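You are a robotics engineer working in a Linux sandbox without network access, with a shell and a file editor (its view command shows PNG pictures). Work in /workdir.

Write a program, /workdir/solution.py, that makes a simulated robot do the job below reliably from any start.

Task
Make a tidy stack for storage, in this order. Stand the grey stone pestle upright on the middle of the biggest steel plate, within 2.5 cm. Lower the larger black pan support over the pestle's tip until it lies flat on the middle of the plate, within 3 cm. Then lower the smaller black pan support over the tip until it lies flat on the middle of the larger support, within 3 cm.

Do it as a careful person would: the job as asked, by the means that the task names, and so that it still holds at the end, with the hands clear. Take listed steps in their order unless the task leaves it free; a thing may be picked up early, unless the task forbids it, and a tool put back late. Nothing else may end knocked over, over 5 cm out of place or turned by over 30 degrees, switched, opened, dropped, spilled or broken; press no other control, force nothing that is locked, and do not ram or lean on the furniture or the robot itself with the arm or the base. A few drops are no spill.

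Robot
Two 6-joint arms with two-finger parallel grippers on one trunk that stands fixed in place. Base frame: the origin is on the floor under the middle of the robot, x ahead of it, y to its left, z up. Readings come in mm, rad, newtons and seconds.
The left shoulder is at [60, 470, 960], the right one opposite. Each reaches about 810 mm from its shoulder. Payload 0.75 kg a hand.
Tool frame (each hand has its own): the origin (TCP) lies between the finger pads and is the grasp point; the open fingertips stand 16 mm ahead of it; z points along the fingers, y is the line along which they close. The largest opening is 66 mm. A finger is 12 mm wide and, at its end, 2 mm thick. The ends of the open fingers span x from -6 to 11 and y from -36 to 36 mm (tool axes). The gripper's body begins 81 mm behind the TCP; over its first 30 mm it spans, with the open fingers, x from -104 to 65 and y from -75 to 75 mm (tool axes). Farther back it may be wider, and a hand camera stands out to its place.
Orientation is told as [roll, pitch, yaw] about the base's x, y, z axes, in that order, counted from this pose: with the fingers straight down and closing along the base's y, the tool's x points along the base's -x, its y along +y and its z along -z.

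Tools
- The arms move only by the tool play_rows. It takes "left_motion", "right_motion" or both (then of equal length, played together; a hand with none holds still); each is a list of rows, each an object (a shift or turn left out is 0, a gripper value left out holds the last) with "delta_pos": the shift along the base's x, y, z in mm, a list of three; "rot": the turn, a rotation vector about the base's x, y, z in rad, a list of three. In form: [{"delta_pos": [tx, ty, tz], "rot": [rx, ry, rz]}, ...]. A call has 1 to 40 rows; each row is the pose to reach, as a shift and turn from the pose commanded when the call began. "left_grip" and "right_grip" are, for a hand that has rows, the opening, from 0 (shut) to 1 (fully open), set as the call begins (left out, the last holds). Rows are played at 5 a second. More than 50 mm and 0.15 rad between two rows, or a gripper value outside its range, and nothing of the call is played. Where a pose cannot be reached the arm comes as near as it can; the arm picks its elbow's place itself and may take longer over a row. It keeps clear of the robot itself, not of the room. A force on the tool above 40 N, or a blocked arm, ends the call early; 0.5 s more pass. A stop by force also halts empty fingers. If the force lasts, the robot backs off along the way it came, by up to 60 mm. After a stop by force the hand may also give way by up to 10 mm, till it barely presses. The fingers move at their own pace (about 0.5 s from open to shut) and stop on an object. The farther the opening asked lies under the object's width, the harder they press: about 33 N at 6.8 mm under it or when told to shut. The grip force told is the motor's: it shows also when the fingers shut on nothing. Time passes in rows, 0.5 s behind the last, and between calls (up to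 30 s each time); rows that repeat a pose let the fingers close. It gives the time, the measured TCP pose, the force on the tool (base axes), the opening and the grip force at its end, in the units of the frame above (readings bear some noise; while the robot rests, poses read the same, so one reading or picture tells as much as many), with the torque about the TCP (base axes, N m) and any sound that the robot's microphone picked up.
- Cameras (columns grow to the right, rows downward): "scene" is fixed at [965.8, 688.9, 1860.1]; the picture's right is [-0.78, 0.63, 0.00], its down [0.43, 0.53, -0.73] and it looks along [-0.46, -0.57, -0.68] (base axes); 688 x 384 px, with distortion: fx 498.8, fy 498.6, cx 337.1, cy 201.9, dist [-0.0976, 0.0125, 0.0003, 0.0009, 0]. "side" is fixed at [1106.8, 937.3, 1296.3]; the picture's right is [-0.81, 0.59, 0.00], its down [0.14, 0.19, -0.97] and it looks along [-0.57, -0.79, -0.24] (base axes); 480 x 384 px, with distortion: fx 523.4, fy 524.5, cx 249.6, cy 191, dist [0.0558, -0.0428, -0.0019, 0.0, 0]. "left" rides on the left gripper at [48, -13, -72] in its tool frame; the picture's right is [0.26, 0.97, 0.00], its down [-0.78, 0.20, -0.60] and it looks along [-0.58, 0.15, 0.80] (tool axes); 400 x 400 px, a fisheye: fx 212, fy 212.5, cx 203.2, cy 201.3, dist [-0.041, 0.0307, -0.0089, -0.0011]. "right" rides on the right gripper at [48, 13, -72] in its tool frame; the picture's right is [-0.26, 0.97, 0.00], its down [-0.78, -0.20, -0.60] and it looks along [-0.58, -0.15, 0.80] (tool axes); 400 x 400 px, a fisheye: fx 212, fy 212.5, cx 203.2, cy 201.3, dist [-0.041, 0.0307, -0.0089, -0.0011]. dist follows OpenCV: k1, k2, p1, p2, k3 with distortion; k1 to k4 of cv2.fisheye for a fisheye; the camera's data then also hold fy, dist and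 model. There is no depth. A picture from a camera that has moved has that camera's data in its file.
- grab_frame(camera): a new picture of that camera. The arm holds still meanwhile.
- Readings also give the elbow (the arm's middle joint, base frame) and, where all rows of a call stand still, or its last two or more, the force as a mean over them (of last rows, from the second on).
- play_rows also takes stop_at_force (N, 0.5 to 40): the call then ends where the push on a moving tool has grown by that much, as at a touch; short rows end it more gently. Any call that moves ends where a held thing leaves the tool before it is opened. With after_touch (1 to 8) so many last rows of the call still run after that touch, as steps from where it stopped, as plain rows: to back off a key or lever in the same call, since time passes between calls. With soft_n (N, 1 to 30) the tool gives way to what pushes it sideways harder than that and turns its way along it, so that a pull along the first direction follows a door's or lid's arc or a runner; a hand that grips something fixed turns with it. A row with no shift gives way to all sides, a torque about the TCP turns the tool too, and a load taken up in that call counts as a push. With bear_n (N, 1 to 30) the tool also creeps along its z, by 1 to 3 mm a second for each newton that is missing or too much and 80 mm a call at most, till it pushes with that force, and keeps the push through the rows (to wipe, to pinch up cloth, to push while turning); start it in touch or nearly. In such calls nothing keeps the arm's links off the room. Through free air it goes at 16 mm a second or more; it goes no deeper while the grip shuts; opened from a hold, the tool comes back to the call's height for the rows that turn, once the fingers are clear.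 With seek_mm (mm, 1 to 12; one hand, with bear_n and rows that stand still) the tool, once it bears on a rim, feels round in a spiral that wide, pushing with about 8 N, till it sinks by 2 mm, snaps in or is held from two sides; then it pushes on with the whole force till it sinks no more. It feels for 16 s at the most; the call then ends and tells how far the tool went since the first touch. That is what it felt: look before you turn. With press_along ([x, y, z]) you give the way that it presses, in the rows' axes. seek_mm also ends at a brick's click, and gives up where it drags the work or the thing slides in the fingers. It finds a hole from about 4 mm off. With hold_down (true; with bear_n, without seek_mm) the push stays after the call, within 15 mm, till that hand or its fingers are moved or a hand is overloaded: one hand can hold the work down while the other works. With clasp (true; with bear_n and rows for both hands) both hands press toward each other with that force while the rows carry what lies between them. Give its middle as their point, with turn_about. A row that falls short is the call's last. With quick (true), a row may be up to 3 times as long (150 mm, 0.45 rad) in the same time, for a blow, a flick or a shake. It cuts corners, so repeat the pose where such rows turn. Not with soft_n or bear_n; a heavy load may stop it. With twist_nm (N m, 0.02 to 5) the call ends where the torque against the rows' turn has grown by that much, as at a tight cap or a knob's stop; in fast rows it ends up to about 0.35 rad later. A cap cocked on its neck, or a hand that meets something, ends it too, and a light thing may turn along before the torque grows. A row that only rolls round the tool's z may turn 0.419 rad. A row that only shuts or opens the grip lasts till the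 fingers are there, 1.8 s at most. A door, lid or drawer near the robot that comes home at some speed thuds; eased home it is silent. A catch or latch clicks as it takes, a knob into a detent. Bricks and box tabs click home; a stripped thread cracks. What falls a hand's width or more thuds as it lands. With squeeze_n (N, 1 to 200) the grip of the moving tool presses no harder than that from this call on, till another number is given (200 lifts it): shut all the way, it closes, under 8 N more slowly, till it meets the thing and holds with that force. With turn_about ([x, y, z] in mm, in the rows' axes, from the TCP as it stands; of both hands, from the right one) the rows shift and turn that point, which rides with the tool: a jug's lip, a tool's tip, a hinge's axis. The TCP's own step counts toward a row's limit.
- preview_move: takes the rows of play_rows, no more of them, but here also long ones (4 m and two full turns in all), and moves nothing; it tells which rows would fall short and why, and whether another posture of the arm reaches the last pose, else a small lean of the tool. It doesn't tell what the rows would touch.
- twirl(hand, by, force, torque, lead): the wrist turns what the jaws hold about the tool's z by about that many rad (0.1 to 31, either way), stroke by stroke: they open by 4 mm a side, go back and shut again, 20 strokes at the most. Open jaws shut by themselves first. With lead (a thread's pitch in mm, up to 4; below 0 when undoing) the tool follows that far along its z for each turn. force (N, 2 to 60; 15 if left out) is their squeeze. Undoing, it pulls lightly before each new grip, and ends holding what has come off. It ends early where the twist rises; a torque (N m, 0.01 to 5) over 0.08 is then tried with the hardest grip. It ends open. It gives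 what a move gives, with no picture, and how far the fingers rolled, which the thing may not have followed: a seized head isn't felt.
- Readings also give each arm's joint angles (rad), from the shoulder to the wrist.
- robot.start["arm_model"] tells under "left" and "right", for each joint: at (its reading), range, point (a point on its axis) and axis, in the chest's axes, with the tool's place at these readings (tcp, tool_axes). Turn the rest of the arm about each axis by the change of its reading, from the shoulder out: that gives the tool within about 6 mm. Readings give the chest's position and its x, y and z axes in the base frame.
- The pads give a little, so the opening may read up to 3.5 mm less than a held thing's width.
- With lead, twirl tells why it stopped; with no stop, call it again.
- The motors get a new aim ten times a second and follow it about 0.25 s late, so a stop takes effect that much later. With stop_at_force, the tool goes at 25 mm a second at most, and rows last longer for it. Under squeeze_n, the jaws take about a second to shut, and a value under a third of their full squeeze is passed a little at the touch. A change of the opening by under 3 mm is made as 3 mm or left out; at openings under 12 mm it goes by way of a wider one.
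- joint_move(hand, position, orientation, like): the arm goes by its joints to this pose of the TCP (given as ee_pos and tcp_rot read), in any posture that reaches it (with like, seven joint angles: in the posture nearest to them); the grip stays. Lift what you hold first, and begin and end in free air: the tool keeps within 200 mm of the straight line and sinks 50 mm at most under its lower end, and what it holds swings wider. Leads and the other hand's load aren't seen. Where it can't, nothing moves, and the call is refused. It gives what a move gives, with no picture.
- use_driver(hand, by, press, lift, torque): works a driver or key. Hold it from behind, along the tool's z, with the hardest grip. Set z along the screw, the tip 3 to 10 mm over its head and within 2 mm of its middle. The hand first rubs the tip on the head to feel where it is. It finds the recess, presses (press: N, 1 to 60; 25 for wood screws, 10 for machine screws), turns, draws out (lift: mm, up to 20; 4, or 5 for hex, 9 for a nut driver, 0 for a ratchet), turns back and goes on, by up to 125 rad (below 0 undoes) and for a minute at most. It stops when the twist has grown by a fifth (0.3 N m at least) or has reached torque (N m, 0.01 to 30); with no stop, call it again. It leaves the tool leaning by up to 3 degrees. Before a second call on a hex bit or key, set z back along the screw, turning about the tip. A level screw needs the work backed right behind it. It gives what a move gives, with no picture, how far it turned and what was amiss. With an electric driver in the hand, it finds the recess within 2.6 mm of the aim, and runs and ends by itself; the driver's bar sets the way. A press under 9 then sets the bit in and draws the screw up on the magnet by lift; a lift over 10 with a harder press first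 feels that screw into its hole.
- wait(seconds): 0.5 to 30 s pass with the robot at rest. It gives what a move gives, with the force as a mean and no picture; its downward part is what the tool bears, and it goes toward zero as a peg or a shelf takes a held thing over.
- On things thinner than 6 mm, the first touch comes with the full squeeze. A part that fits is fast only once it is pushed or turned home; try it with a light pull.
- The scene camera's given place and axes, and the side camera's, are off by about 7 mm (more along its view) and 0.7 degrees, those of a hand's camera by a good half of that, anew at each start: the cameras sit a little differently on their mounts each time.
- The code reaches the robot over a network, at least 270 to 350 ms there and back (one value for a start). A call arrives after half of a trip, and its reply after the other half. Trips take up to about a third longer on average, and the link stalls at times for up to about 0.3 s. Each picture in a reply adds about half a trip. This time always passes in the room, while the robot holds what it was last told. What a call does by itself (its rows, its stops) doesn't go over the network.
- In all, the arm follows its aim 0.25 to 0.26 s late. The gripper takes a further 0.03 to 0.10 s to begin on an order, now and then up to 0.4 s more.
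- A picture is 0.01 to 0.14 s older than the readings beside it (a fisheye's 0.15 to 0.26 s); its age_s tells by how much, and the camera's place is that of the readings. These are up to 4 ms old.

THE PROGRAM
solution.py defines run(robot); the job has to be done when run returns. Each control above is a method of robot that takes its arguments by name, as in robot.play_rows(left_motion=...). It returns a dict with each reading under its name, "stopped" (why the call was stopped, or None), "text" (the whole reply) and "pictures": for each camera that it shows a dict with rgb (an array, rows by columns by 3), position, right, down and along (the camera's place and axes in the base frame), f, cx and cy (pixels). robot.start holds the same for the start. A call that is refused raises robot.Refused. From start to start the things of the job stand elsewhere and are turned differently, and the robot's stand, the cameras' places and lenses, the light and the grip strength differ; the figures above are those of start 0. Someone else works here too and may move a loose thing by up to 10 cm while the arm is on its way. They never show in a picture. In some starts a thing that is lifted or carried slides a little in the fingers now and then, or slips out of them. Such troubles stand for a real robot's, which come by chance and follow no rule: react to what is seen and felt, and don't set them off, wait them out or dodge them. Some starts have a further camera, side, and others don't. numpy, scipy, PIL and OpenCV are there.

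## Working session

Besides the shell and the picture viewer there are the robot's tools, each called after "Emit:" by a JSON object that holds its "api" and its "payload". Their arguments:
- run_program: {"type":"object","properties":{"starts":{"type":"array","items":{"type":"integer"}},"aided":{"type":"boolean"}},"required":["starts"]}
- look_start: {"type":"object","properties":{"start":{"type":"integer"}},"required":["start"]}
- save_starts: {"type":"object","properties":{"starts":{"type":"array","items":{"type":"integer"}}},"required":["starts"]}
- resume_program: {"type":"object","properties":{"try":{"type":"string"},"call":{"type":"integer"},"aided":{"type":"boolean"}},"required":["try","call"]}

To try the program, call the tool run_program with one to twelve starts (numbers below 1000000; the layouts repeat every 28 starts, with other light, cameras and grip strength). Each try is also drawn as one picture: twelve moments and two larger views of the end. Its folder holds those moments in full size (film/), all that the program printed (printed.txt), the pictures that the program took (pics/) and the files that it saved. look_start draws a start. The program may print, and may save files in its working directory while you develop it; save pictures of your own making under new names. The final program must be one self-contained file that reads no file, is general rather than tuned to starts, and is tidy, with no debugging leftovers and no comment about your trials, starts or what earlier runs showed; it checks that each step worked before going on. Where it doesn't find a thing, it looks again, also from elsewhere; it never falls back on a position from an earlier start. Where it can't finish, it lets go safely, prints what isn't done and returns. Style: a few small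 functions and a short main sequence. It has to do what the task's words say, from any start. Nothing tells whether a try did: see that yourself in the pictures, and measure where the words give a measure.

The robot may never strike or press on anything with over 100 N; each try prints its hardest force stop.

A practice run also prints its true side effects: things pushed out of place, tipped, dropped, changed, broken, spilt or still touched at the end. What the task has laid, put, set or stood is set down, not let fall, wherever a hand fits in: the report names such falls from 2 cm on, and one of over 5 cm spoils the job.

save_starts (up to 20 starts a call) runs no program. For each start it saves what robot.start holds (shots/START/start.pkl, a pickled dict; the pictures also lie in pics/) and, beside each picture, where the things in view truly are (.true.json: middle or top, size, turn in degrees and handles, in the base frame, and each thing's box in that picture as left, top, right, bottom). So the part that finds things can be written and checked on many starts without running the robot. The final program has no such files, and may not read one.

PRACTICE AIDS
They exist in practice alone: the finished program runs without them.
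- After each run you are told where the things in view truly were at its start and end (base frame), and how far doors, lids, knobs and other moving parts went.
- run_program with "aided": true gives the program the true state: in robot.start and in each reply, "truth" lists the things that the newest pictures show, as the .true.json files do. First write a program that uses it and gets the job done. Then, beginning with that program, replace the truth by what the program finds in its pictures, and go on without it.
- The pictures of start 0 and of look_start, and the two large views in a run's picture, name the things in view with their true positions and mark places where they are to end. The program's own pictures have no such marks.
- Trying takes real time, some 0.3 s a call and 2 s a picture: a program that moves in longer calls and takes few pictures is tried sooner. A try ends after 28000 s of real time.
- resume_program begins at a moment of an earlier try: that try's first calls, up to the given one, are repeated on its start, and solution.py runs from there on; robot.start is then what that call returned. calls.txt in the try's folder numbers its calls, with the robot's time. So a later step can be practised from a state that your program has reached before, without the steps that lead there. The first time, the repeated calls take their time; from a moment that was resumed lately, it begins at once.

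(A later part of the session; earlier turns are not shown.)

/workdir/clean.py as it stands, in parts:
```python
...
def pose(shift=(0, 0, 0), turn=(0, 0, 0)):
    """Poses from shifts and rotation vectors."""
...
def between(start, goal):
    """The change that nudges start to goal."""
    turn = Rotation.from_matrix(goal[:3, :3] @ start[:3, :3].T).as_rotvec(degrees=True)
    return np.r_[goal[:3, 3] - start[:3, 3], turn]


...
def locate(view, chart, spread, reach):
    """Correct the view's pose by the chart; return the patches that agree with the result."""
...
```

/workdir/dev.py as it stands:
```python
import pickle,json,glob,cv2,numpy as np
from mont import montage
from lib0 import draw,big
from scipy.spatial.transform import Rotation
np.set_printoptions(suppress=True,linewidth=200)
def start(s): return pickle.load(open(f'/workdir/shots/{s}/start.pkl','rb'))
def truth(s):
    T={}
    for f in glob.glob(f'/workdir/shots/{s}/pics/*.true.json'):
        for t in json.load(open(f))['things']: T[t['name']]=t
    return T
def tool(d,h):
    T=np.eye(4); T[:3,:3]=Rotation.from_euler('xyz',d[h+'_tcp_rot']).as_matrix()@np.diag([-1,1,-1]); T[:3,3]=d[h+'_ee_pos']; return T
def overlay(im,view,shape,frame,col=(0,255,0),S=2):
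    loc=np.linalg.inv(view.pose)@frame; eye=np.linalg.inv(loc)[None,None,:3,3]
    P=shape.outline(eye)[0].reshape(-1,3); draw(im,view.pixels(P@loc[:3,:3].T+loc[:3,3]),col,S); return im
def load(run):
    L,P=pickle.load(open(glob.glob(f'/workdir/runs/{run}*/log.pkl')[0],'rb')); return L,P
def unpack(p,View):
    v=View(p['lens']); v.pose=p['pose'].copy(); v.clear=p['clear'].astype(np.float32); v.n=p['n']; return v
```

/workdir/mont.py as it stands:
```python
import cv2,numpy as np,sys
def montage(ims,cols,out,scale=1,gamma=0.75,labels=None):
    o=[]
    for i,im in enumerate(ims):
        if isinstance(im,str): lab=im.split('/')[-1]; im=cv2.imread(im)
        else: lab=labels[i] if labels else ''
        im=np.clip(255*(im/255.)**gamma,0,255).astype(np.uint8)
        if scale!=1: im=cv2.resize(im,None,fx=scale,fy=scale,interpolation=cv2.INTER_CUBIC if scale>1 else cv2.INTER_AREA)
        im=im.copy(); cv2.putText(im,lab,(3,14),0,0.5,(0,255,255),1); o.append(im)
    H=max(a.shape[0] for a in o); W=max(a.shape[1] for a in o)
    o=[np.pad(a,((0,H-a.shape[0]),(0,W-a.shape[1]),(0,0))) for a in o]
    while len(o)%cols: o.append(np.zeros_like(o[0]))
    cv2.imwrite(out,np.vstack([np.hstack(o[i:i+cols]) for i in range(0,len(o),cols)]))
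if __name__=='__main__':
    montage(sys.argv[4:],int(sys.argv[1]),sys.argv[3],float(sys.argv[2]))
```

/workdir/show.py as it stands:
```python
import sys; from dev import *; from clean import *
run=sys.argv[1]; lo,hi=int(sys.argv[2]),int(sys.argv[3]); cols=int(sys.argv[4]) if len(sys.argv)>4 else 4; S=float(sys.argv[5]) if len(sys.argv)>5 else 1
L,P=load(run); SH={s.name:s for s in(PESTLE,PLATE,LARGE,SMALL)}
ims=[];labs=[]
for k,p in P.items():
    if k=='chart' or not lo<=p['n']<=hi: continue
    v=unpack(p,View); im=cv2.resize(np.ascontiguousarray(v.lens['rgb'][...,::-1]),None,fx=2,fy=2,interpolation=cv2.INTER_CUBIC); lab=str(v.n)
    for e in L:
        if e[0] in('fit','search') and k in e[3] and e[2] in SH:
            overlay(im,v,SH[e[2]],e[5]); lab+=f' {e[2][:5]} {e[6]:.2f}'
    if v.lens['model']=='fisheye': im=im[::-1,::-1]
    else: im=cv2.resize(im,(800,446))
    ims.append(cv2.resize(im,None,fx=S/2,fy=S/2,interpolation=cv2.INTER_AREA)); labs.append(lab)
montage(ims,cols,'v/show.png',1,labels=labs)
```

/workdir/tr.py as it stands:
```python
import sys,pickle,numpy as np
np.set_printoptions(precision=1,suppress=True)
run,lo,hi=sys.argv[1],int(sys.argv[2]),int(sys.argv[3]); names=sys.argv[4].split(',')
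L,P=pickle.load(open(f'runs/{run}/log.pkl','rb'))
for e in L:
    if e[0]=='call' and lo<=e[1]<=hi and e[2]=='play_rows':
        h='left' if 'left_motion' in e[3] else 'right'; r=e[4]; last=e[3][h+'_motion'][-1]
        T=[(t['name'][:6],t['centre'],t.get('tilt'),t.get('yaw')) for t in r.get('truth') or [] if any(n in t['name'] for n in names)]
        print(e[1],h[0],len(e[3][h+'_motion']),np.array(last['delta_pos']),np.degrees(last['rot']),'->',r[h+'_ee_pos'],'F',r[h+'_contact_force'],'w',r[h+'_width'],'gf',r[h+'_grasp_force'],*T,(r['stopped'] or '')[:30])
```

```bash
cd /workdir && sed -n 1,52p runs/016_start10/printed.txt | cut -c1-230
```

```text
      fit fingers r=0.43 at [ 270.3  121.4 1112.3] tilt [-0.3  0.6] yaw 180 moved [ 6.6  0.7 -6.3  0.  -0.   0. ] 
      fit fingers r=0.41 at [ 261.2 -125.4 1081.6] tilt [-0.3 -0.5] yaw -180 moved [-1.5 -3.   1.2 -0.  -0.   0. ] 
[1] t=4.3 left n=16 d=[ 56.3 149.3   1.4] r=[ -5.5  -9.2 -54.8] -> [322.9, 268.9, 1116.5] F=[12.2, -10.1, 8.7] w=65.9 gf=0.1 q=[ 35.   4.  92. -20.]    
[2] t=8.3 right n=16 d=[  57.3 -147.6   39.6] r=[ 5.4 -9.2 54.8] -> [324.6, -267.8, 1117.0] F=[7.3, 6.8, 1.8] w=65.9 gf=0.2 q=[ 35.   5.  92. -20.]    
   [5] locate n=452 [ -5.3 -13.8  -3.7   5.5   0.   -2.5] cam z=323
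   [5] locate n=452 [  1.9 -14.4  -3.2   0.5   3.    0.4] cam z=318
   [7] locate n=507 [-0.3  0.3  0.  -0.  -0.   0. ] cam z=320
   [8] locate n=480 [-0.5 -0.5  0.4  0.  -0.  -0. ] cam z=317
      search plate r=0.47 at [558.9  59.9 858.8] tilt [-0.  0.] yaw 0   | true[570.0, 60.0, 872.0] tilt 0 yaw 90.0 err [-11.1  -0.1  -1.2]
      search pestle r=0.32 at [322.7  70.9 859.9] tilt [-0. -0.] yaw 0   | true[328.0, 75.0, 936.0] tilt 0 yaw -126.0 err [-5.3 -4.1 -0.1]
      search larger support r=0.47 at [ 398.3 -272.6  858.8] tilt [-0.  0.] yaw 73   | true[403.0, -276.0, 878.0] tilt 0 yaw -62.0 err [-4.7  3.4 -0.7]
      search smaller support r=0.53 at [385.7 359.7 859.3] tilt [0. 0.] yaw 102   | true[396.0, 367.0, 878.0] tilt 0 yaw -124.0 err [-10.3  -7.3  -0.2]
      fit pestle r=0.33 at [322.4  71.9 862.2] tilt [ 1.7 -0.8] yaw -0 moved [-0.3  1.   2.2  0.8  1.7 -0.1]  | true[328.0, 75.0, 936.0] tilt 0 yaw -126.0 err [-3.4 -4.2  2.1]
      fit larger support r=0.48 at [ 398.4 -272.4  858.3] tilt [-0.7 -0.3] yaw 73 moved [ 0.1  0.1 -0.5  0.3 -0.7 -0.1]  | true[403.0, -276.0, 878.0] tilt 0 yaw -62.0 err [-4.9  3.5 -1.2]
      fit smaller support r=0.53 at [385.8 359.7 859.3] tilt [-0.3 -0.3] yaw 102 moved [ 0.1  0.   0.   0.3 -0.3 -0. ]  | true[396.0, 367.0, 878.0] tilt 0 yaw -124.0 err [-10.3  -7.4  -0.2]
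[9] t=39.2 left n=22 d=[ -99.1 -198.6  -11. ] r=[-29.5 -50.   52.6] -> [219.7, 74.3, 1110.5] F=[0.8, 14.8, -3.4] w=65.9 gf=0.2 q=[ 93. -66.  87. 104.]    
[10] t=40.6 left n=3 d=[ 4.1 -4.  -5. ] r=[-2.1  5.8  4. ] -> [222.1, 69.5, 1105.5] F=[1.0, 16.8, -5.8] w=65.9 gf=0.0 q=[ 92. -60.  88. 104.]    
   [11] locate n=0 [0. 0. 0. 0. 0. 0.] cam z=226
      fit pestle r=0.18 at [317.8  78.6 857.7] tilt [-0.  0.] yaw 0 moved [-4.9  7.7 -2.2 -0.   0.   0. ]  | true[328.0, 75.0, 936.0] tilt 0 yaw -126.0 err [-10.2   3.6  -2.3]
      search pestle r=0.22 at [373.   81.7 859. ] tilt [ 0. -0.] yaw 0   | true[328.0, 75.0, 936.0] tilt 0 yaw -126.0 err [45.   6.7 -1. ]
Setback: the pestle has been moved
[12] t=48.3 left n=21 d=[ 98.6 199.9  25.6] r=[ 23.8  46.7 -51.6] -> [320.7, 269.0, 1133.1] F=[-11.2, 5.7, -11.4] w=65.9 gf=0.0 q=[ 36.   3.  93. -12.]    
   [14] locate n=474 [ 0.7 -1.5  0.7  0.1 -0.1  0.3] cam z=335
   [15] locate n=479 [-1.6 -1.5  2.2  0.2 -0.2 -0. ] cam z=319
      fit plate r=0.47 at [558.5  60.1 858.5] tilt [-0.  0.] yaw 0 moved [-0.4  0.2 -0.4 -0.   0.  -0. ]  | true[570.0, 60.0, 872.0] tilt 0 yaw 90.0 err [-11.5   0.1  -1.5]
      fit pestle r=0.23 at [372.6  59.8 859.3] tilt [ 0. -0.] yaw 0 moved [ -0.4 -22.    0.3  -0.    0.    0. ]  | true[328.0, 75.0, 936.0] tilt 0 yaw -126.0 err [ 44.6 -15.2  -0.7]
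      search pestle r=0.32 at [321.3  71.3 859.1] tilt [0. 0.] yaw -0   | true[328.0, 75.0, 936.0] tilt 0 yaw -126.0 err [-6.7 -3.7 -0.9]
      fit larger support r=0.47 at [ 398.5 -272.5  858.7] tilt [-0.  0.] yaw 73 moved [ 0.2  0.  -0.1 -0.   0.  -0.1]  | true[403.0, -276.0, 878.0] tilt 0 yaw -62.0 err [-4.5  3.5 -0.8]
      fit smaller support r=0.53 at [385.5 359.8 859.3] tilt [ 0. -0.] yaw 102 moved [-0.2  0.1 -0.   0.  -0.  -0.1]  | true[396.0, 367.0, 878.0] tilt 0 yaw -124.0 err [-10.5  -7.2  -0.2]
      fit pestle r=0.32 at [320.3  72.6 860.4] tilt [ 1.1 -0.8] yaw -0 moved [-0.9  1.3  1.3  0.8  1.1  0. ]  | true[328.0, 75.0, 936.0] tilt 0 yaw -126.0 err [-6.2 -3.5  0.4]
      fit larger support r=0.47 at [ 398.7 -272.5  858.4] tilt [-0.8 -0.2] yaw 73 moved [ 0.3  0.  -0.3  0.2 -0.8  0. ]  | true[403.0, -276.0, 878.0] tilt 0 yaw -62.0 err [-4.5  3.4 -1.1]
      fit smaller support r=0.53 at [385.6 359.9 859.3] tilt [-0.4 -0.2] yaw 102 moved [ 0.1  0.1  0.   0.2 -0.4 -0. ]  | true[396.0, 367.0, 878.0] tilt 0 yaw -124.0 err [-10.5  -7.2  -0.2]
[16] t=63.0 left n=21 d=[ -99.3 -197.   -29.1] r=[-26.3 -49.8  45.6] -> [223.3, 74.4, 1102.2] F=[1.1, 15.5, -4.2] w=65.9 gf=0.0 q=[ 92. -65.  84. 105.]    
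   [17] locate n=0 [0. 0. 0. 0. 0. 0.] cam z=217
      fit pestle r=0.21 at [324.   77.2 857.3] tilt [-0.  0.] yaw -0 moved [ 2.7  6.  -1.8  0.  -0.  -0. ]  | true[328.0, 75.0, 936.0] tilt 0 yaw -126.0 err [-4.   2.2 -2.7]
      search pestle r=0.23 at [361.1  78.6 860.7] tilt [-0.  0.] yaw 0   | true[328.0, 75.0, 936.0] tilt 0 yaw -126.0 err [33.1  3.6  0.7]
Setback: the pestle has been moved
[18] t=70.4 left n=21 d=[ 96.4 196.1  28.2] r=[ 25.9  49.4 -45.9] -> [318.0, 268.6, 1131.7] F=[-10.4, 6.3, -11.7] w=65.9 gf=0.0 q=[ 36.   3.  92. -12.]    
   [20] locate n=461 [ 0.   0.7 -0.3 -0.1 -0.  -0.1] cam z=333
   [21] locate n=478 [-0.6 -0.4  0.7  0.1 -0.1  0. ] cam z=319
      fit plate r=0.47 at [558.9  60.  858.7] tilt [-0.  0.] yaw 0 moved [ 0.3 -0.1  0.3  0.   0.  -0. ]  | true[570.0, 60.0, 872.0] tilt 0 yaw 90.0 err [-11.1   0.   -1.3]
      fit pestle r=0.25 at [361.4  62.8 860.2] tilt [0. 0.] yaw 0 moved [  0.3 -15.9  -0.5  -0.    0.    0. ]  | true[328.0, 75.0, 936.0] tilt 0 yaw -126.0 err [ 33.4 -12.2   0.2]
      search pestle r=0.32 at [322.2  71.1 859.9] tilt [-0. -0.] yaw 0   | true[328.0, 75.0, 936.0] tilt 0 yaw -126.0 err [-5.8 -3.9 -0.1]
      fit larger support r=0.46 at [ 398.4 -272.5  858.7] tilt [0. 0.] yaw 73 moved [-0.   0.   0.   0.   0.   0.1]  | true[403.0, -276.0, 878.0] tilt 0 yaw -62.0 err [-4.6  3.5 -0.8]
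      fit smaller support r=0.52 at [385.6 359.8 859.3] tilt [ 0. -0.] yaw 102 moved [ 0.1 -0.  -0.   0.   0.   0.1]  | true[396.0, 367.0, 878.0] tilt 0 yaw -124.0 err [-10.4  -7.2  -0.2]
      fit pestle r=0.32 at [321.   72.2 861.3] tilt [ 2.1 -0.9] yaw 0 moved [-1.2  1.1  1.4  0.9  2.1  0.2]  | true[328.0, 75.0, 936.0] tilt 0 yaw -126.0 err [-4.2 -4.   1.2]
      fit larger support r=0.47 at [ 398.8 -272.5  858.5] tilt [-0.9 -0.2] yaw 73 moved [ 0.3  0.  -0.2  0.2 -0.9 -0.1]  | true[403.0, -276.0, 878.0] tilt 0 yaw -62.0 err [-4.5  3.4 -1. ]
      fit smaller support r=0.52 at [385.7 359.9 859.3] tilt [-0.3 -0.1] yaw 102 moved [ 0.1  0.1 -0.   0.1 -0.3  0. ]  | true[396.0, 367.0, 878.0] tilt 0 yaw -124.0 err [-10.4  -7.2  -0.2]
[22] t=84.4 left n=21 d=[ -95.7 -197.6  -26.6] r=[-26.  -49.2  46.1] -> [223.4, 71.8, 1103.0] F=[1.9, 17.1, -5.1] w=65.9 gf=0.0 q=[ 92. -64.  84. 104.]    
   [23] locate n=0 [0. 0. 0. 0. 0. 0.] cam z=218
      fit pestle r=0.21 at [321.9  75.2 859. ] tilt [-0.  0.] yaw 0 moved [-0.3  4.1 -0.9 -0.  -0.  -0. ]  | true[328.0, 75.0, 936.0] tilt 0 yaw -126.0 err [-6.1  0.2 -1. ]
      search pestle r=0.21 at [345.9  79.1 858.1] tilt [0. 0.] yaw -0   | true[328.0, 75.0, 936.0] tilt 0 yaw -126.0 err [17.9  4.1 -1.9]
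```

```bash
cd /workdir && python3 show.py 016_start10 7 14 4 1.0 && echo ok
```

```text
ok
```

View /workdir/v/show.png

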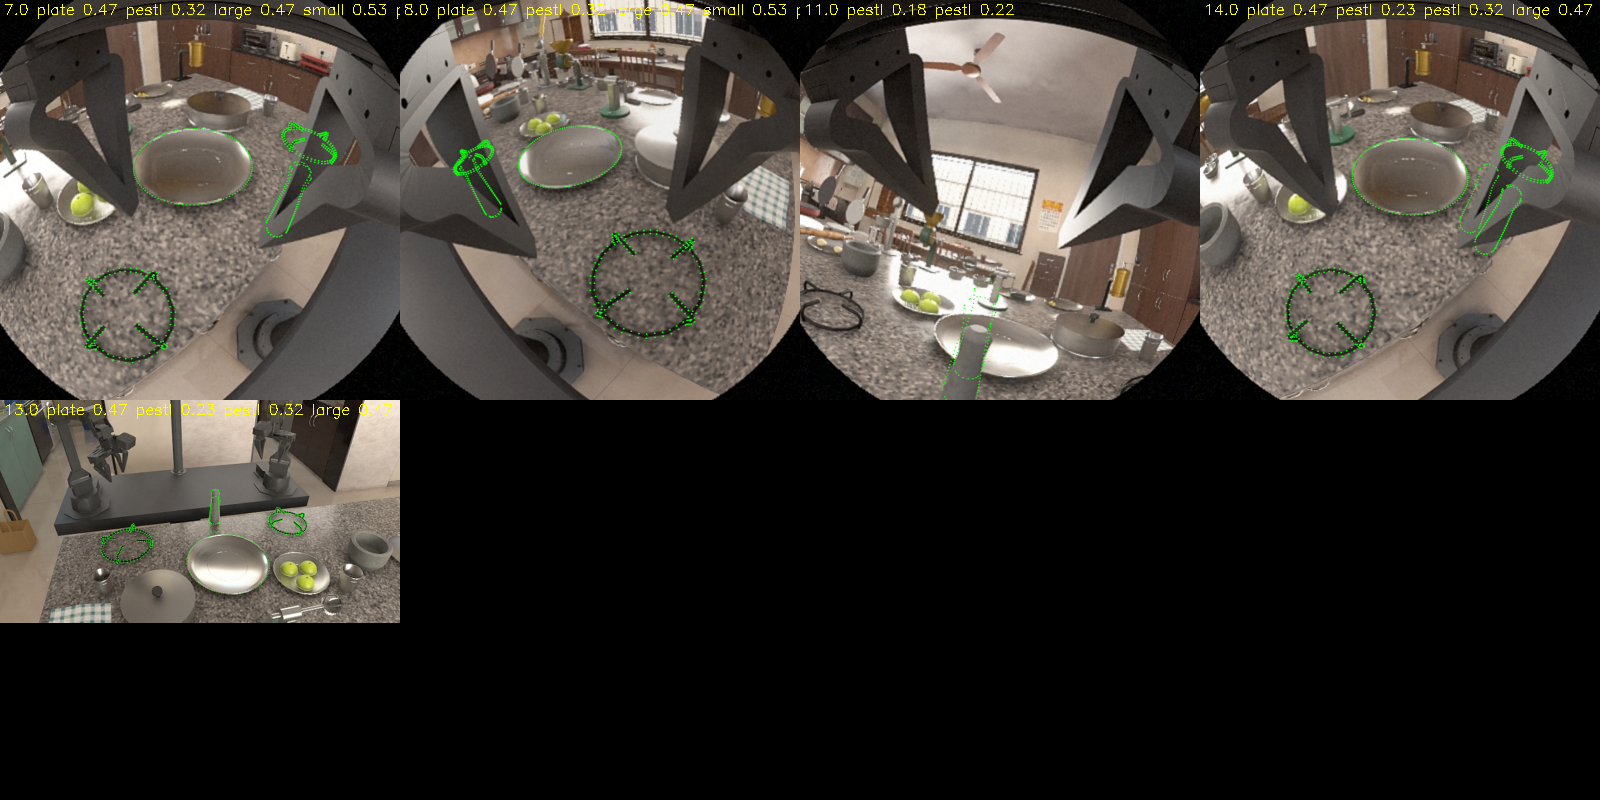

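```bash
cd /workdir && cat > loc.py <<'E'
import glob,pickle,sys
from dev import *; from clean import *
np.set_printoptions(precision=1,suppress=True,linewidth=200)
for pat in sys.argv[1:]:
  for f in sorted(glob.glob(f'runs/{pat}*/log.pkl')):
    L,P=pickle.load(open(f,'rb')); out=[]
    for i,e in enumerate(L):
        if e[0]=='locate' and i+1<len(L) and L[i+1][0]=='fit' and len(L[i+1][3])==1:
            p=P[e[2]]['pose']; c=between(e[3],p); nm=L[i+1][2]
            out.append(f"{e[1]}:{nm[0]} z{p[2,3]-860:.0f} n{e[4]} {norm(c[3:]):.1f}° r{L[i+1][6]:.2f}")
    print(f[5:-8],' | '.join(out[:4]))
E
python3 loc.py 014 015 016
```

```text
014_start0 10:p z245 n265 2.4° r0.33 | 12:p z154 n154 0.8° r0.48 | 15:p z118 n65 0.3° r0.45 | 46:l z217 n286 2.5° r0.46
015_start1 10:p z235 n473 2.9° r0.38 | 12:p z153 n210 1.4° r0.48 | 14:p z116 n96 0.8° r0.44 | 44:l z215 n249 1.1° r0.43
015_start2 10:p z241 n360 1.0° r0.37 | 12:p z156 n184 0.6° r0.47 | 15:p z121 n120 0.3° r0.45 | 19:p z119 n123 0.1° r0.47
015_start3 10:p z234 n324 3.4° r0.36 | 13:p z144 n232 0.7° r0.43 | 17:p z109 n155 0.4° r0.41 | 49:l z225 n249 2.1° r0.33
015_start4 10:p z239 n423 2.2° r0.44 | 13:p z146 n212 0.6° r0.51 | 16:p z117 n107 0.3° r0.45 | 49:l z212 n222 2.1° r0.45
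015_start5 10:p z243 n362 1.4° r0.35 | 12:p z154 n270 0.3° r0.38 | 15:p z119 n177 0.1° r0.40 | 19:p z118 n180 0.1° r0.41
015_start6 10:p z237 n264 1.9° r0.45 | 12:p z154 n227 0.1° r0.40 | 15:p z119 n146 0.1° r0.35 | 44:p z240 n268 1.8° r0.48
016_start10 11:p z226 n0 0.0° r0.18 | 17:p z217 n0 0.0° r0.21 | 23:p z218 n0 0.0° r0.21 | 29:p z215 n0 0.0° r0.21
016_start13 10:p z233 n235 3.3° r0.40 | 12:p z126 n156 1.0° r0.47 | 15:p z98 n100 0.3° r0.39 | 26:p z239 n235 3.3° r0.38
016_start17 10:p z236 n208 1.3° r0.36 | 12:p z129 n88 0.2° r0.54 | 15:p z99 n47 0.2° r0.45 | 44:l z210 n251 4.2° r0.48
016_start18 10:p z228 n213 4.3° r0.40 | 13:p z128 n68 1.1° r0.48 | 16:p z99 n53 0.2° r0.40 | 20:p z99 n60 0.1° r0.45
016_start19 10:p z241 n576 5.6° r0.38 | 12:p z125 n374 1.5° r0.46 | 17:p z94 n239 0.3° r0.43 | 20:p z100 n252 0.1° r0.41
016_start20 10:p z236 n200 1.8° r0.41 | 12:p z127 n89 1.6° r0.46 | 16:p z96 n83 0.4° r0.45 | 20:p z101 n88 0.1° r0.48
016_start22 11:p z242 n279 3.1° r0.41 | 13:p z135 n258 1.5° r0.52 | 16:p z100 n149 0.5° r0.45 | 22:p z99 n152 0.2° r0.47
016_start24 10:p z230 n394 2.8° r0.41 | 12:p z134 n292 0.3° r0.51 | 16:p z100 n198 0.1° r0.42 | 20:p z100 n193 0.1° r0.45
016_start5 10:p z232 n330 1.5° r0.32 | 12:p z134 n228 0.4° r0.44 | 15:p z99 n140 0.2° r0.44 | 47:l z215 n161 1.9° r0.41
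016_start7 10:p z237 n353 1.7° r0.46 | 12:p z129 n276 0.6° r0.51 | 14:p z98 n158 0.3° r0.51 | 17:p z97 n158 0.1° r0.47
016_start8 10:p z228 n188 2.6° r0.46 | 12:p z129 n203 0.5° r0.50 | 15:p z96 n134 0.1° r0.42 | 21:p z96 n135 0.2° r0.45
016_start9 10:p z233 n144 0.6° r0.31 | 13:p z126 n107 0.6° r0.50 | 17:p z98 n70 0.3° r0.43 | 20:p z99 n65 0.1° r0.46
```

```bash
cd /workdir && cat > t1.py <<'E'
import time
from dev import *; from clean import *
np.set_printoptions(precision=1,suppress=True,linewidth=200)
L,P=load('016_start10'); chart=P['chart']
for e in L:
    if e[0]=='locate' and e[1] in (11,17):
        for d in (0,-3,3,-6,6,-9,9):
            v=unpack(P[e[2]],View); v.pose=e[3]@pose(turn=(d,0,0)); t=time.time()
            r=locate(v,chart,(8,8,6,2.5,2.5,2.5),25)
            print(e[1],d,len(r[0]),between(e[3],v.pose),round(time.time()-t,2))
E
python3 t1.py
```

```text
11 0 0 [0. 0. 0. 0. 0. 0.] 1.19
11 -3 302 [11.  -8.6 12.6 -1.2 -4.1  2.8] 1.08
11 3 0 [ 0.   0.   0.  -0.4  2.9 -0.7] 1.23
11 -6 301 [11.  -8.6 12.6 -1.2 -4.1  2.8] 1.05
11 6 0 [ 0.   0.   0.  -0.8  5.8 -1.3] 1.32
11 -9 317 [11.  -8.6 12.6 -1.2 -4.1  2.8] 1.03
11 9 0 [ 0.   0.   0.  -1.2  8.7 -2. ] 1.34
17 0 0 [0. 0. 0. 0. 0. 0.] 1.18
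17 -3 228 [10.2 -8.7 12.3 -1.5 -4.3  2.5] 1.03
17 3 0 [ 0.   0.   0.  -0.1  2.9 -0.6] 1.12
17 -6 230 [10.1 -8.6 12.2 -1.5 -4.3  2.5] 0.99
17 6 0 [ 0.   0.   0.  -0.2  5.9 -1.2] 0.76
17 -9 235 [10.1 -8.6 12.2 -1.5 -4.3  2.5] 0.97
17 9 0 [ 0.   0.   0.  -0.4  8.8 -1.8] 1.33
```

```bash
cd /workdir && awk '/^\[62\]/,/^\[78\]/' runs/016_start22/printed.txt | grep -v "locate" | cut -c1-250; python3 tr.py 016_start22 129 168 "middle pan,dinner,pestle" | cut -c1-270
```

```text
[62] t=141.3 right n=11 d=[  1.1   0.5 133.9] r=[ 8.7 -5.5  0. ] -> [399.0, -510.6, 1131.3] F=[2.0, 1.8, -13.6] w=9.8 gf=23.5 q=[ -39.   70.  102. -104.]    
      fit larger support r=0.31 at [ 406.1 -454.7 1068.9] tilt [ 7.3 18.8] yaw 70 moved [-1.5  0.3  0.2 -1.4  0.  -0. ]  | true[411.0, -453.0, 1089.0] tilt 21 yaw -156.0 err [-2.6  4.4 -2.8]
      fit pestle r=0.45 at [565.9 -40.6 863. ] tilt [-0.  0.] yaw 20 moved [-0.1  0.1 -0.   0.   0.  -0. ]  | true[569.0, -40.0, 940.0] tilt 0 yaw 68.0 err [-3.1 -0.6 -1. ]
[66] t=151.1 right n=35 d=[117.3 448.9   7.2] r=[  0.3  -1.4 -65. ] -> [461.3, -250.9, 1138.5] F=[-13.6, -5.5, -7.4] w=9.8 gf=24.2 q=[ 28.  28.   4. -26.]   OUT-OF-REACH 
[67] t=152.4 right n=16 d=[ 55.  189.2  -0. ] r=[  3.1   2.1 -27.8] -> [462.5, -247.2, 1139.0] F=[-14.6, -6.8, -9.2] w=9.8 gf=23.8 q=[ 29.  12.   4. -10.]   OUT-OF-REACH 
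[68] t=156.4 right n=16 d=[ 53.8 185.5  -0.5] r=[  3.5   2.2 -27.5] -> [518.7, -58.2, 1135.8] F=[-13.5, -21.5, -11.3] w=9.8 gf=23.5 q=[ 56. -69.  56.  84.]    
      fit larger support r=0.10 at [ 555.2  -39.4 1072.9] tilt [18.7  2.3] yaw 4 moved [-0.1 -0.1 -1.6  0.1 -0.1 -0.2]  | true[567.0, -46.0, 1113.0] tilt 18 yaw 137.0 err [ -5.8   7.3 -22.6]
Setback: the larger support is not seen in the hand
[72] t=161.3 right n=3 d=[ 0.   0.  17.7] r=[0. 0. 0.] -> [518.8, -57.1, 1152.6] F=[-13.5, -23.0, -11.5] w=9.8 gf=24.0 q=[ 56. -67.  57.  80.]    
[73] t=170.3 right n=40 d=[-127.6 -449.6  -14.1] r=[-1.   2.8 67.1] -> [389.7, -508.5, 1150.2] F=[-9.9, 10.1, -10.1] w=9.8 gf=24.4 q=[-39.  67. 105. -97.]    
[74] t=171.8 right n=3 d=[  1.5   1.8 -11.7] r=[ 3.3 -4.3  0.8] -> [391.0, -507.5, 1142.2] F=[1.1, 0.2, 2.7] w=9.8 gf=24.4 q=[ -39.   70.  105. -104.]    
[75] t=174.2 right n=8 d=[  0.2   0.8 -58.7] r=[ 0.8 -0.  -0.9] -> [391.2, -506.0, 1084.5] F=[1.2, -0.9, 3.1] w=9.8 gf=23.9 q=[ -39.   69.  101. -115.]    
[76] t=176.7 right n=8 d=[ -0.   -0.7 -61. ] r=[-0.6  0.5 -0.3] -> [391.5, -506.8, 1024.5] F=[2.3, -2.6, 3.3] w=9.8 gf=23.9 q=[ -40.   67.   96. -125.]    
[77] t=178.9 right n=7 d=[ -0.3   0.1 -52.6] r=[-0.2  0.4 -0. ] -> [391.8, -507.0, 974.3] F=[1.7, -3.0, 6.2] w=9.8 gf=24.1 q=[ -40.   66.   92. -134.]    
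[78] t=181.6 right n=9 d=[ -0.5   0.7 -72.9] r=[-9.4  3.4  0.3] -> [392.3, -508.8, 907.4] F=[-1.6, -6.4, 16.1] w=9.8 gf=23.9 q=[ -38.   63.   81. -140.]    
129 r 7 [0. 0. 0.] [0. 0. 0.] -> [389.0, -503.4, 899.0] F [4.2, -5.5, 3.8] w 9.8 gf 14.9 ('stone ', [569.0, -40.0, 940.0], 0, 68.0) ('steel ', [570.0, -40.0, 872.0], 0, 90.0) ('middle', [394.0, -436.0, 878.0], 0, -150.0) 
130 r 12 [  0.   0. 115.] [0. 0. 0.] -> [388.2, -503.4, 999.1] F [-0.6, 1.0, -14.6] w 9.8 gf 14.9 ('stone ', [569.0, -40.0, 940.0], 0, 68.0) ('steel ', [570.0, -40.0, 872.0], 0, 90.0) ('middle', [392.0, -448.0, 953.0], 28, -154.0) 
131 r 3 [0. 0. 0.] [0. 0. 0.] -> [388.4, -503.5, 999.6] F [1.6, -0.4, -14.2] w 9.8 gf 14.5 ('stone ', [569.0, -40.0, 940.0], 0, 68.0) ('steel ', [570.0, -40.0, 872.0], 0, 90.0) ('middle', [392.0, -448.0, 954.0], 28, -154.0) 
132 r 11 [  0.5  -0.2 134.3] [ 8.9 -4.9 -0.1] -> [393.7, -506.4, 1132.0] F [0.6, 1.9, -13.5] w 9.8 gf 14.5 ('stone ', [569.0, -40.0, 940.0], 0, 68.0) ('steel ', [570.0, -40.0, 872.0], 0, 90.0) ('middle', [405.0, -446.0, 1092.0], 19, -154.0) 
136 r 35 [118.8 446.    6.2] [  0.3  -1.1 -67.3] -> [456.3, -247.4, 1138.5] F [-14.7, -6.4, -7.3] w 9.8 gf 23.9 ('stone ', [569.0, -40.0, 940.0], 0, 68.0) ('steel ', [570.0, -40.0, 872.0], 0, 90.0) ('middle', [500.0, -208.0, 1107.0], 19, 167.0) 
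137 r 16 [ 56.2 187.   -0.3] [  3.1   2.1 -29.1] -> [458.5, -244.1, 1138.2] F [-14.2, -6.8, -9.0] w 9.8 gf 24.0 ('stone ', [569.0, -40.0, 940.0], 0, 68.0) ('steel ', [570.0, -40.0, 872.0], 0, 90.0) ('middle', [503.0, -206.0, 1107.0], 19, 166.0) 
138 r 15 [ 54.  183.7   0. ] [  2.7   1.9 -28.4] -> [460.9, -240.5, 1140.1] F [-12.5, -8.3, -10.8] w 9.8 gf 24.2 ('stone ', [569.0, -40.0, 940.0], 0, 68.0) ('steel ', [570.0, -40.0, 872.0], 0, 90.0) ('middle', [506.0, -204.0, 1110.0], 18, 166.0) 
139 r 15 [ 51.6 180.1  -1.9] [  3.    2.3 -27.9] -> [513.1, -57.7, 1134.8] F [-12.6, -22.5, -11.9] w 9.8 gf 23.9 ('stone ', [569.0, -40.0, 940.0], 0, 68.0) ('steel ', [570.0, -40.0, 872.0], 0, 90.0) ('middle', [563.0, -45.0, 1110.0], 19, 136.0) 
143 r 9 [ 12.2  -3.9 -51.6] [-0.1  2.6  1.8] -> [524.3, -60.4, 1089.1] F [1.1, 4.2, 3.1] w 9.8 gf 24.5 ('stone ', [569.0, -40.0, 940.0], 0, 68.0) ('steel ', [570.0, -40.0, 872.0], 0, 90.0) ('middle', [574.0, -45.0, 1062.0], 21, 138.0) 
144 r 2 [ 1.  -1.2 -5.9] [-0.6  0.3  0.6] -> [525.1, -61.6, 1078.3] F [2.8, 7.2, 2.3] w 9.8 gf 24.2 ('stone ', [569.0, -40.0, 940.0], 0, 68.0) ('steel ', [570.0, -40.0, 872.0], 0, 90.0) ('middle', [574.0, -46.0, 1050.0], 22, 138.0) 
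145 r 2 [0.2 0.  4.9] [ 0.3 -0.6  0. ] -> [525.2, -62.0, 1078.2] F [-4.5, -7.9, -4.9] w 9.8 gf 24.3 ('stone ', [569.0, -40.0, 940.0], 0, 68.0) ('steel ', [570.0, -40.0, 872.0], 0, 90.0) ('middle', [574.0, -47.0, 1050.0], 22, 138.0) 
146 r 2 [0.1 0.4 5. ] [ 0.6 -0.5 -0. ] -> [526.0, -61.7, 1080.5] F [-5.9, -9.4, -5.5] w 9.8 gf 24.0 ('stone ', [569.0, -40.0, 940.0], 0, 68.0) ('steel ', [570.0, -40.0, 872.0], 0, 90.0) ('middle', [575.0, -46.0, 1053.0], 22, 138.0) 
150 r 12 [-11.2   4.  -76.7] [ 4.   1.3 -0.8] -> [515.6, -60.6, 1017.7] F [2.0, 3.6, 2.9] w 9.8 gf 24.3 ('stone ', [569.0, -40.0, 940.0], 0, 68.0) ('steel ', [570.0, -40.0, 872.0], 0, 90.0) ('middle', [562.0, -41.0, 984.0], 25, 138.0) 
151 r 3 [ -0.8   2.9 -13.9] [-1.   0.8  0.1] -> [513.8, -57.6, 1002.0] F [-4.5, -7.4, -1.8] w 9.8 gf 24.2 ('stone ', [569.0, -40.0, 940.0], 0, 68.0) ('steel ', [570.0, -40.0, 872.0], 0, 90.0) ('middle', [560.0, -38.0, 967.0], 26, 138.0) 
155 r 8 [  1.8  -7.4 -45.2] [-0.2 -0.1  0.6] -> [515.0, -63.0, 959.0] F [2.1, 7.1, 3.2] w 9.8 gf 24.2 ('stone ', [569.0, -40.0, 940.0], 0, 68.0) ('steel ', [570.0, -40.0, 872.0], 0, 90.0) ('middle', [560.0, -42.0, 924.0], 26, 139.0) 
156 r 2 [ 0.6 -2.  -2.2] [-0.3  0.4  0.2] -> [514.5, -63.9, 955.3] F [1.4, 6.0, 1.3] w 9.8 gf 24.0 ('stone ', [569.0, -40.0, 940.0], 0, 68.0) ('steel ', [570.0, -40.0, 872.0], 0, 90.0) ('middle', [561.0, -42.0, 922.0], 24, 140.0) 
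160 r 10 [  4.2  -3.5 -64.5] [ 0.2 10.2 -1.6] -> [516.7, -69.7, 898.7] F [-14.7, -14.5, 5.3] w 9.8 gf 23.9 ('stone ', [570.0, -40.0, 940.0], 0, 68.0) ('steel ', [570.0, -40.0, 872.0], 0, 90.0) ('middle', [573.0, -50.0, 882.0], 0, 141.0) 
161 r 3 [ 2.   2.3 -7.9] [0.6 0.8 1.3] -> [520.6, -67.6, 898.6] F [-11.3, -10.6, 9.6] w 9.8 gf 24.2 ('stone ', [570.0, -40.0, 940.0], 0, 68.0) ('steel ', [570.0, -40.0, 872.0], 0, 90.0) ('middle', [577.0, -47.0, 882.0], 0, 141.0) 
162 r 3 [-1.9  0.2 -7.8] [-0.   0.5  0.1] -> [521.9, -67.0, 898.4] F [-10.8, -9.2, 13.6] w 9.8 gf 24.2 ('stone ', [570.0, -40.0, 940.0], 0, 68.0) ('steel ', [570.0, -40.0, 872.0], 0, 90.0) ('middle', [578.0, -47.0, 882.0], 0, 141.0) 
163 r 3 [-3.2 -0.4 -7.6] [-0.4  0.7 -0.1] -> [522.3, -66.7, 898.3] F [-2.0, -3.0, 16.7] w 9.8 gf 23.2 ('stone ', [570.0, -40.0, 940.0], 0, 68.0) ('steel ', [570.0, -40.0, 872.0], 0, 90.0) ('middle', [578.0, -46.0, 882.0], 0, 141.0) 
164 r 3 [-3.6 -0.7 -7.5] [-0.6  0.8 -0.2] -> [522.0, -66.6, 898.2] F [-3.6, -11.6, 16.8] w 9.8 gf 24.3 ('stone ', [570.0, -40.0, 940.0], 0, 68.0) ('steel ', [570.0, -40.0, 872.0], 0, 90.0) ('middle', [578.0, -46.0, 882.0], 0, 141.0) 
165 r 3 [0. 0. 0.] [0. 0. 0.] -> [516.9, -66.2, 879.5] F [0.9, -0.5, 8.7] w 64.2 gf 0.0 ('stone ', [569.0, -40.0, 940.0], 0, 68.0) ('steel ', [570.0, -40.0, 872.0], 0, 90.0) ('middle', [576.0, -47.0, 882.0], 0, 142.0) 
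166 r 10 [-61.1  -4.7  48.9] [0. 0. 0.] -> [452.9, -74.2, 896.0] F [12.4, 15.6, -8.0] w 65.9 gf 0.1 ('stone ', [557.0, -44.0, 940.0], 0, 68.0) ('steel ', [558.0, -44.0, 872.0], 0, 90.0) ('middle', [548.0, -52.0, 882.0], 0, 143.0) 
167 r 5 [ 2.9  3.3 32.4] [ 1.9 -2.5  0.8] -> [454.6, -71.9, 924.8] F [4.7, 8.5, -7.1] w 65.9 gf 0.1 ('stone ', [557.0, -44.0, 940.0], 0, 68.0) ('steel ', [558.0, -44.0, 872.0], 0, 90.0) ('middle', [548.0, -52.0, 882.0], 0, 143.0) 
168 r 9 [  0.   0. 169.] [0. 0. 0.] -> [459.3, -65.3, 1091.2] F [0.6, -1.7, -8.9] w 65.9 gf 0.0 ('stone ', [557.0, -44.0, 940.0], 0, 68.0) ('steel ', [558.0, -44.0, 872.0], 0, 90.0) ('middle', [548.0, -52.0, 882.0], 0, 143.0) 
```

```bash
cd /workdir && python3 show.py 016_start22 63 72 3 1.0 && echo ok
```

```text
ok
```

View /workdir/v/show.png

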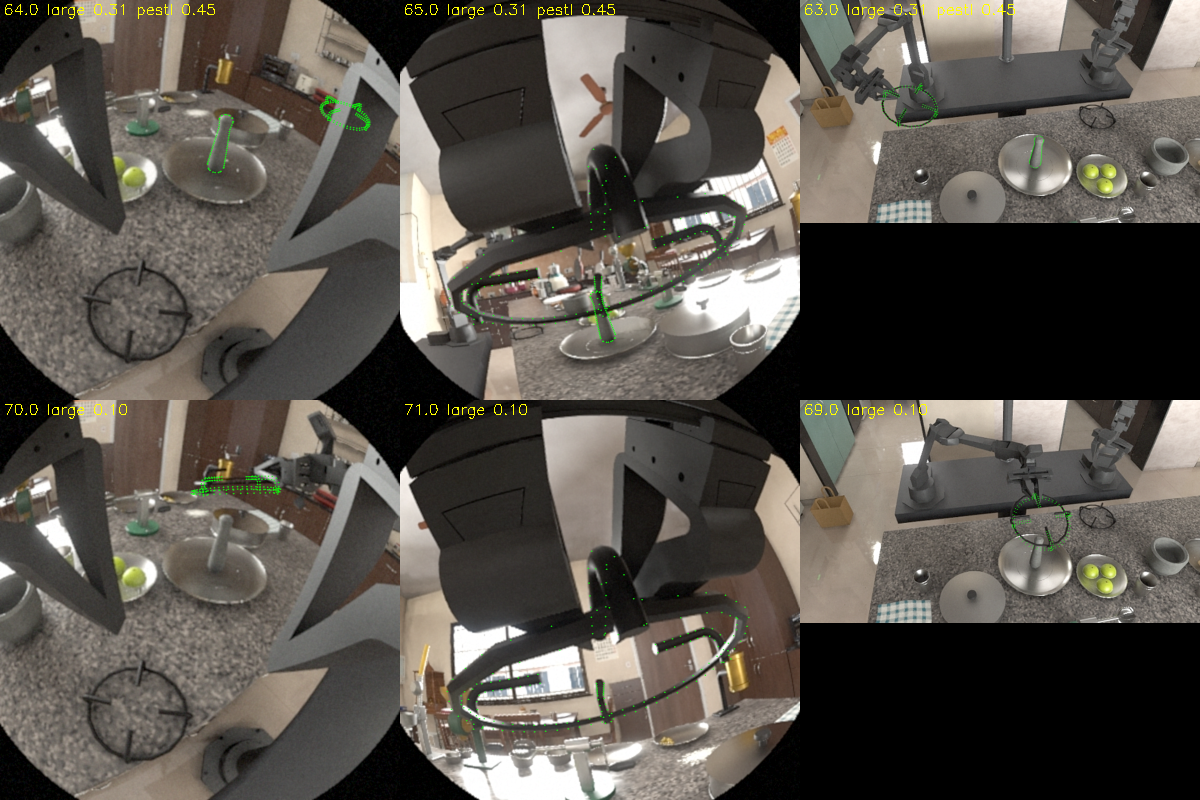

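```bash
cd /workdir && awk '/^\[139\]/,/^\[166\]/' runs/016_start22/printed.txt | grep -v "^\[" | cut -c1-210;  awk '/^\[68\]/,/^\[72\]/' runs/016_start22/printed.txt | grep locate
```

```text
   [141] locate n=521 [-0.3 -0.1 -0.   0.  -0.   0. ] cam z=322
   [142] locate n=0 [0. 0. 0. 0. 0. 0.] cam z=238
      fit larger support r=0.15 at [ 539.3  -38.9 1070.7] tilt [16.8  1.6] yaw 3 moved [-10.3   0.1  -2.3   0.5  -4.3  -1.7]  | true[564.0, -45.0, 1111.0] tilt 19 yaw 136.0 err [-19.3   6.6 -22.6]
      fit pestle r=0.37 at [564.6 -40.1 861. ] tilt [-0.  0.] yaw 20 moved [ 1.2 -0.4  0.2 -0.  -0.   0. ]  | true[569.0, -40.0, 940.0] tilt 0 yaw 68.0 err [-4.4 -0.1 -3. ]
   [148] locate n=516 [ 0.2  0.1  0.  -0.   0.  -0. ] cam z=322
   [149] locate n=37 [ 2.5 -6.  17.6 -3.1 -1.1 -0.6] cam z=205
      fit larger support r=0.33 at [ 564.4  -50.6 1034.8] tilt [20.4  5.9] yaw 4 moved [11.4  0.5 -0.3 -0.4  2.7  1.4]  | true[575.0, -46.0, 1053.0] tilt 22 yaw 138.0 err [-4.  -2.7 -1. ]
      fit pestle r=0.40 at [568.7 -42.3 862.3] tilt [-0. -0.] yaw 20 moved [ 4.1 -2.2  1.3  0.  -0.  -0. ]  | true[569.0, -40.0, 940.0] tilt 0 yaw 68.0 err [-0.3 -2.3 -1.7]
   [153] locate n=498 [ 0.1  0.2  0.1 -0.   0.  -0. ] cam z=322
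   [154] locate n=0 [0. 0. 0. 0. 0. 0.] cam z=128
      fit larger support r=0.30 at [547.4 -39.9 949.3] tilt [24.2  2. ] yaw 5 moved [ 1.5  4.2 -2.7  0.4 -3.  -0.7]  | true[559.0, -38.0, 966.0] tilt 26 yaw 138.0 err [-3.8 -1.3  0.1]
      fit pestle r=0.38 at [570.  -45.  863.9] tilt [-0. -0.] yaw 20 moved [ 1.4 -2.7  1.5  0.  -0.  -0. ]  | true[569.0, -40.0, 940.0] tilt 0 yaw 68.0 err [ 1.  -5.  -0.1]
   [158] locate n=485 [-0.2 -0.   0.   0.  -0.  -0. ] cam z=322
   [159] locate n=0 [0. 0. 0. 0. 0. 0.] cam z=81
      fit larger support r=0.25 at [549.7 -44.3 905. ] tilt [22.8  3.5] yaw 7 moved [-1.4  1.5  0.4 -0.4  1.9  1.4]  | true[561.0, -42.0, 921.0] tilt 24 yaw 140.0 err [-3.9 -1.2  0.9]
      fit pestle r=0.36 at [572.8 -46.7 863.8] tilt [-0. -0.] yaw 20 moved [ 2.7 -1.7 -0.1 -0.   0.   0. ]  | true[570.0, -40.0, 940.0] tilt 0 yaw 68.0 err [ 2.8 -6.7 -0.2]
   [70] locate n=528 [ 0.1 -0.   0.1  0.   0.  -0. ] cam z=322
   [71] locate n=0 [0. 0. 0. 0. 0. 0.] cam z=238
```

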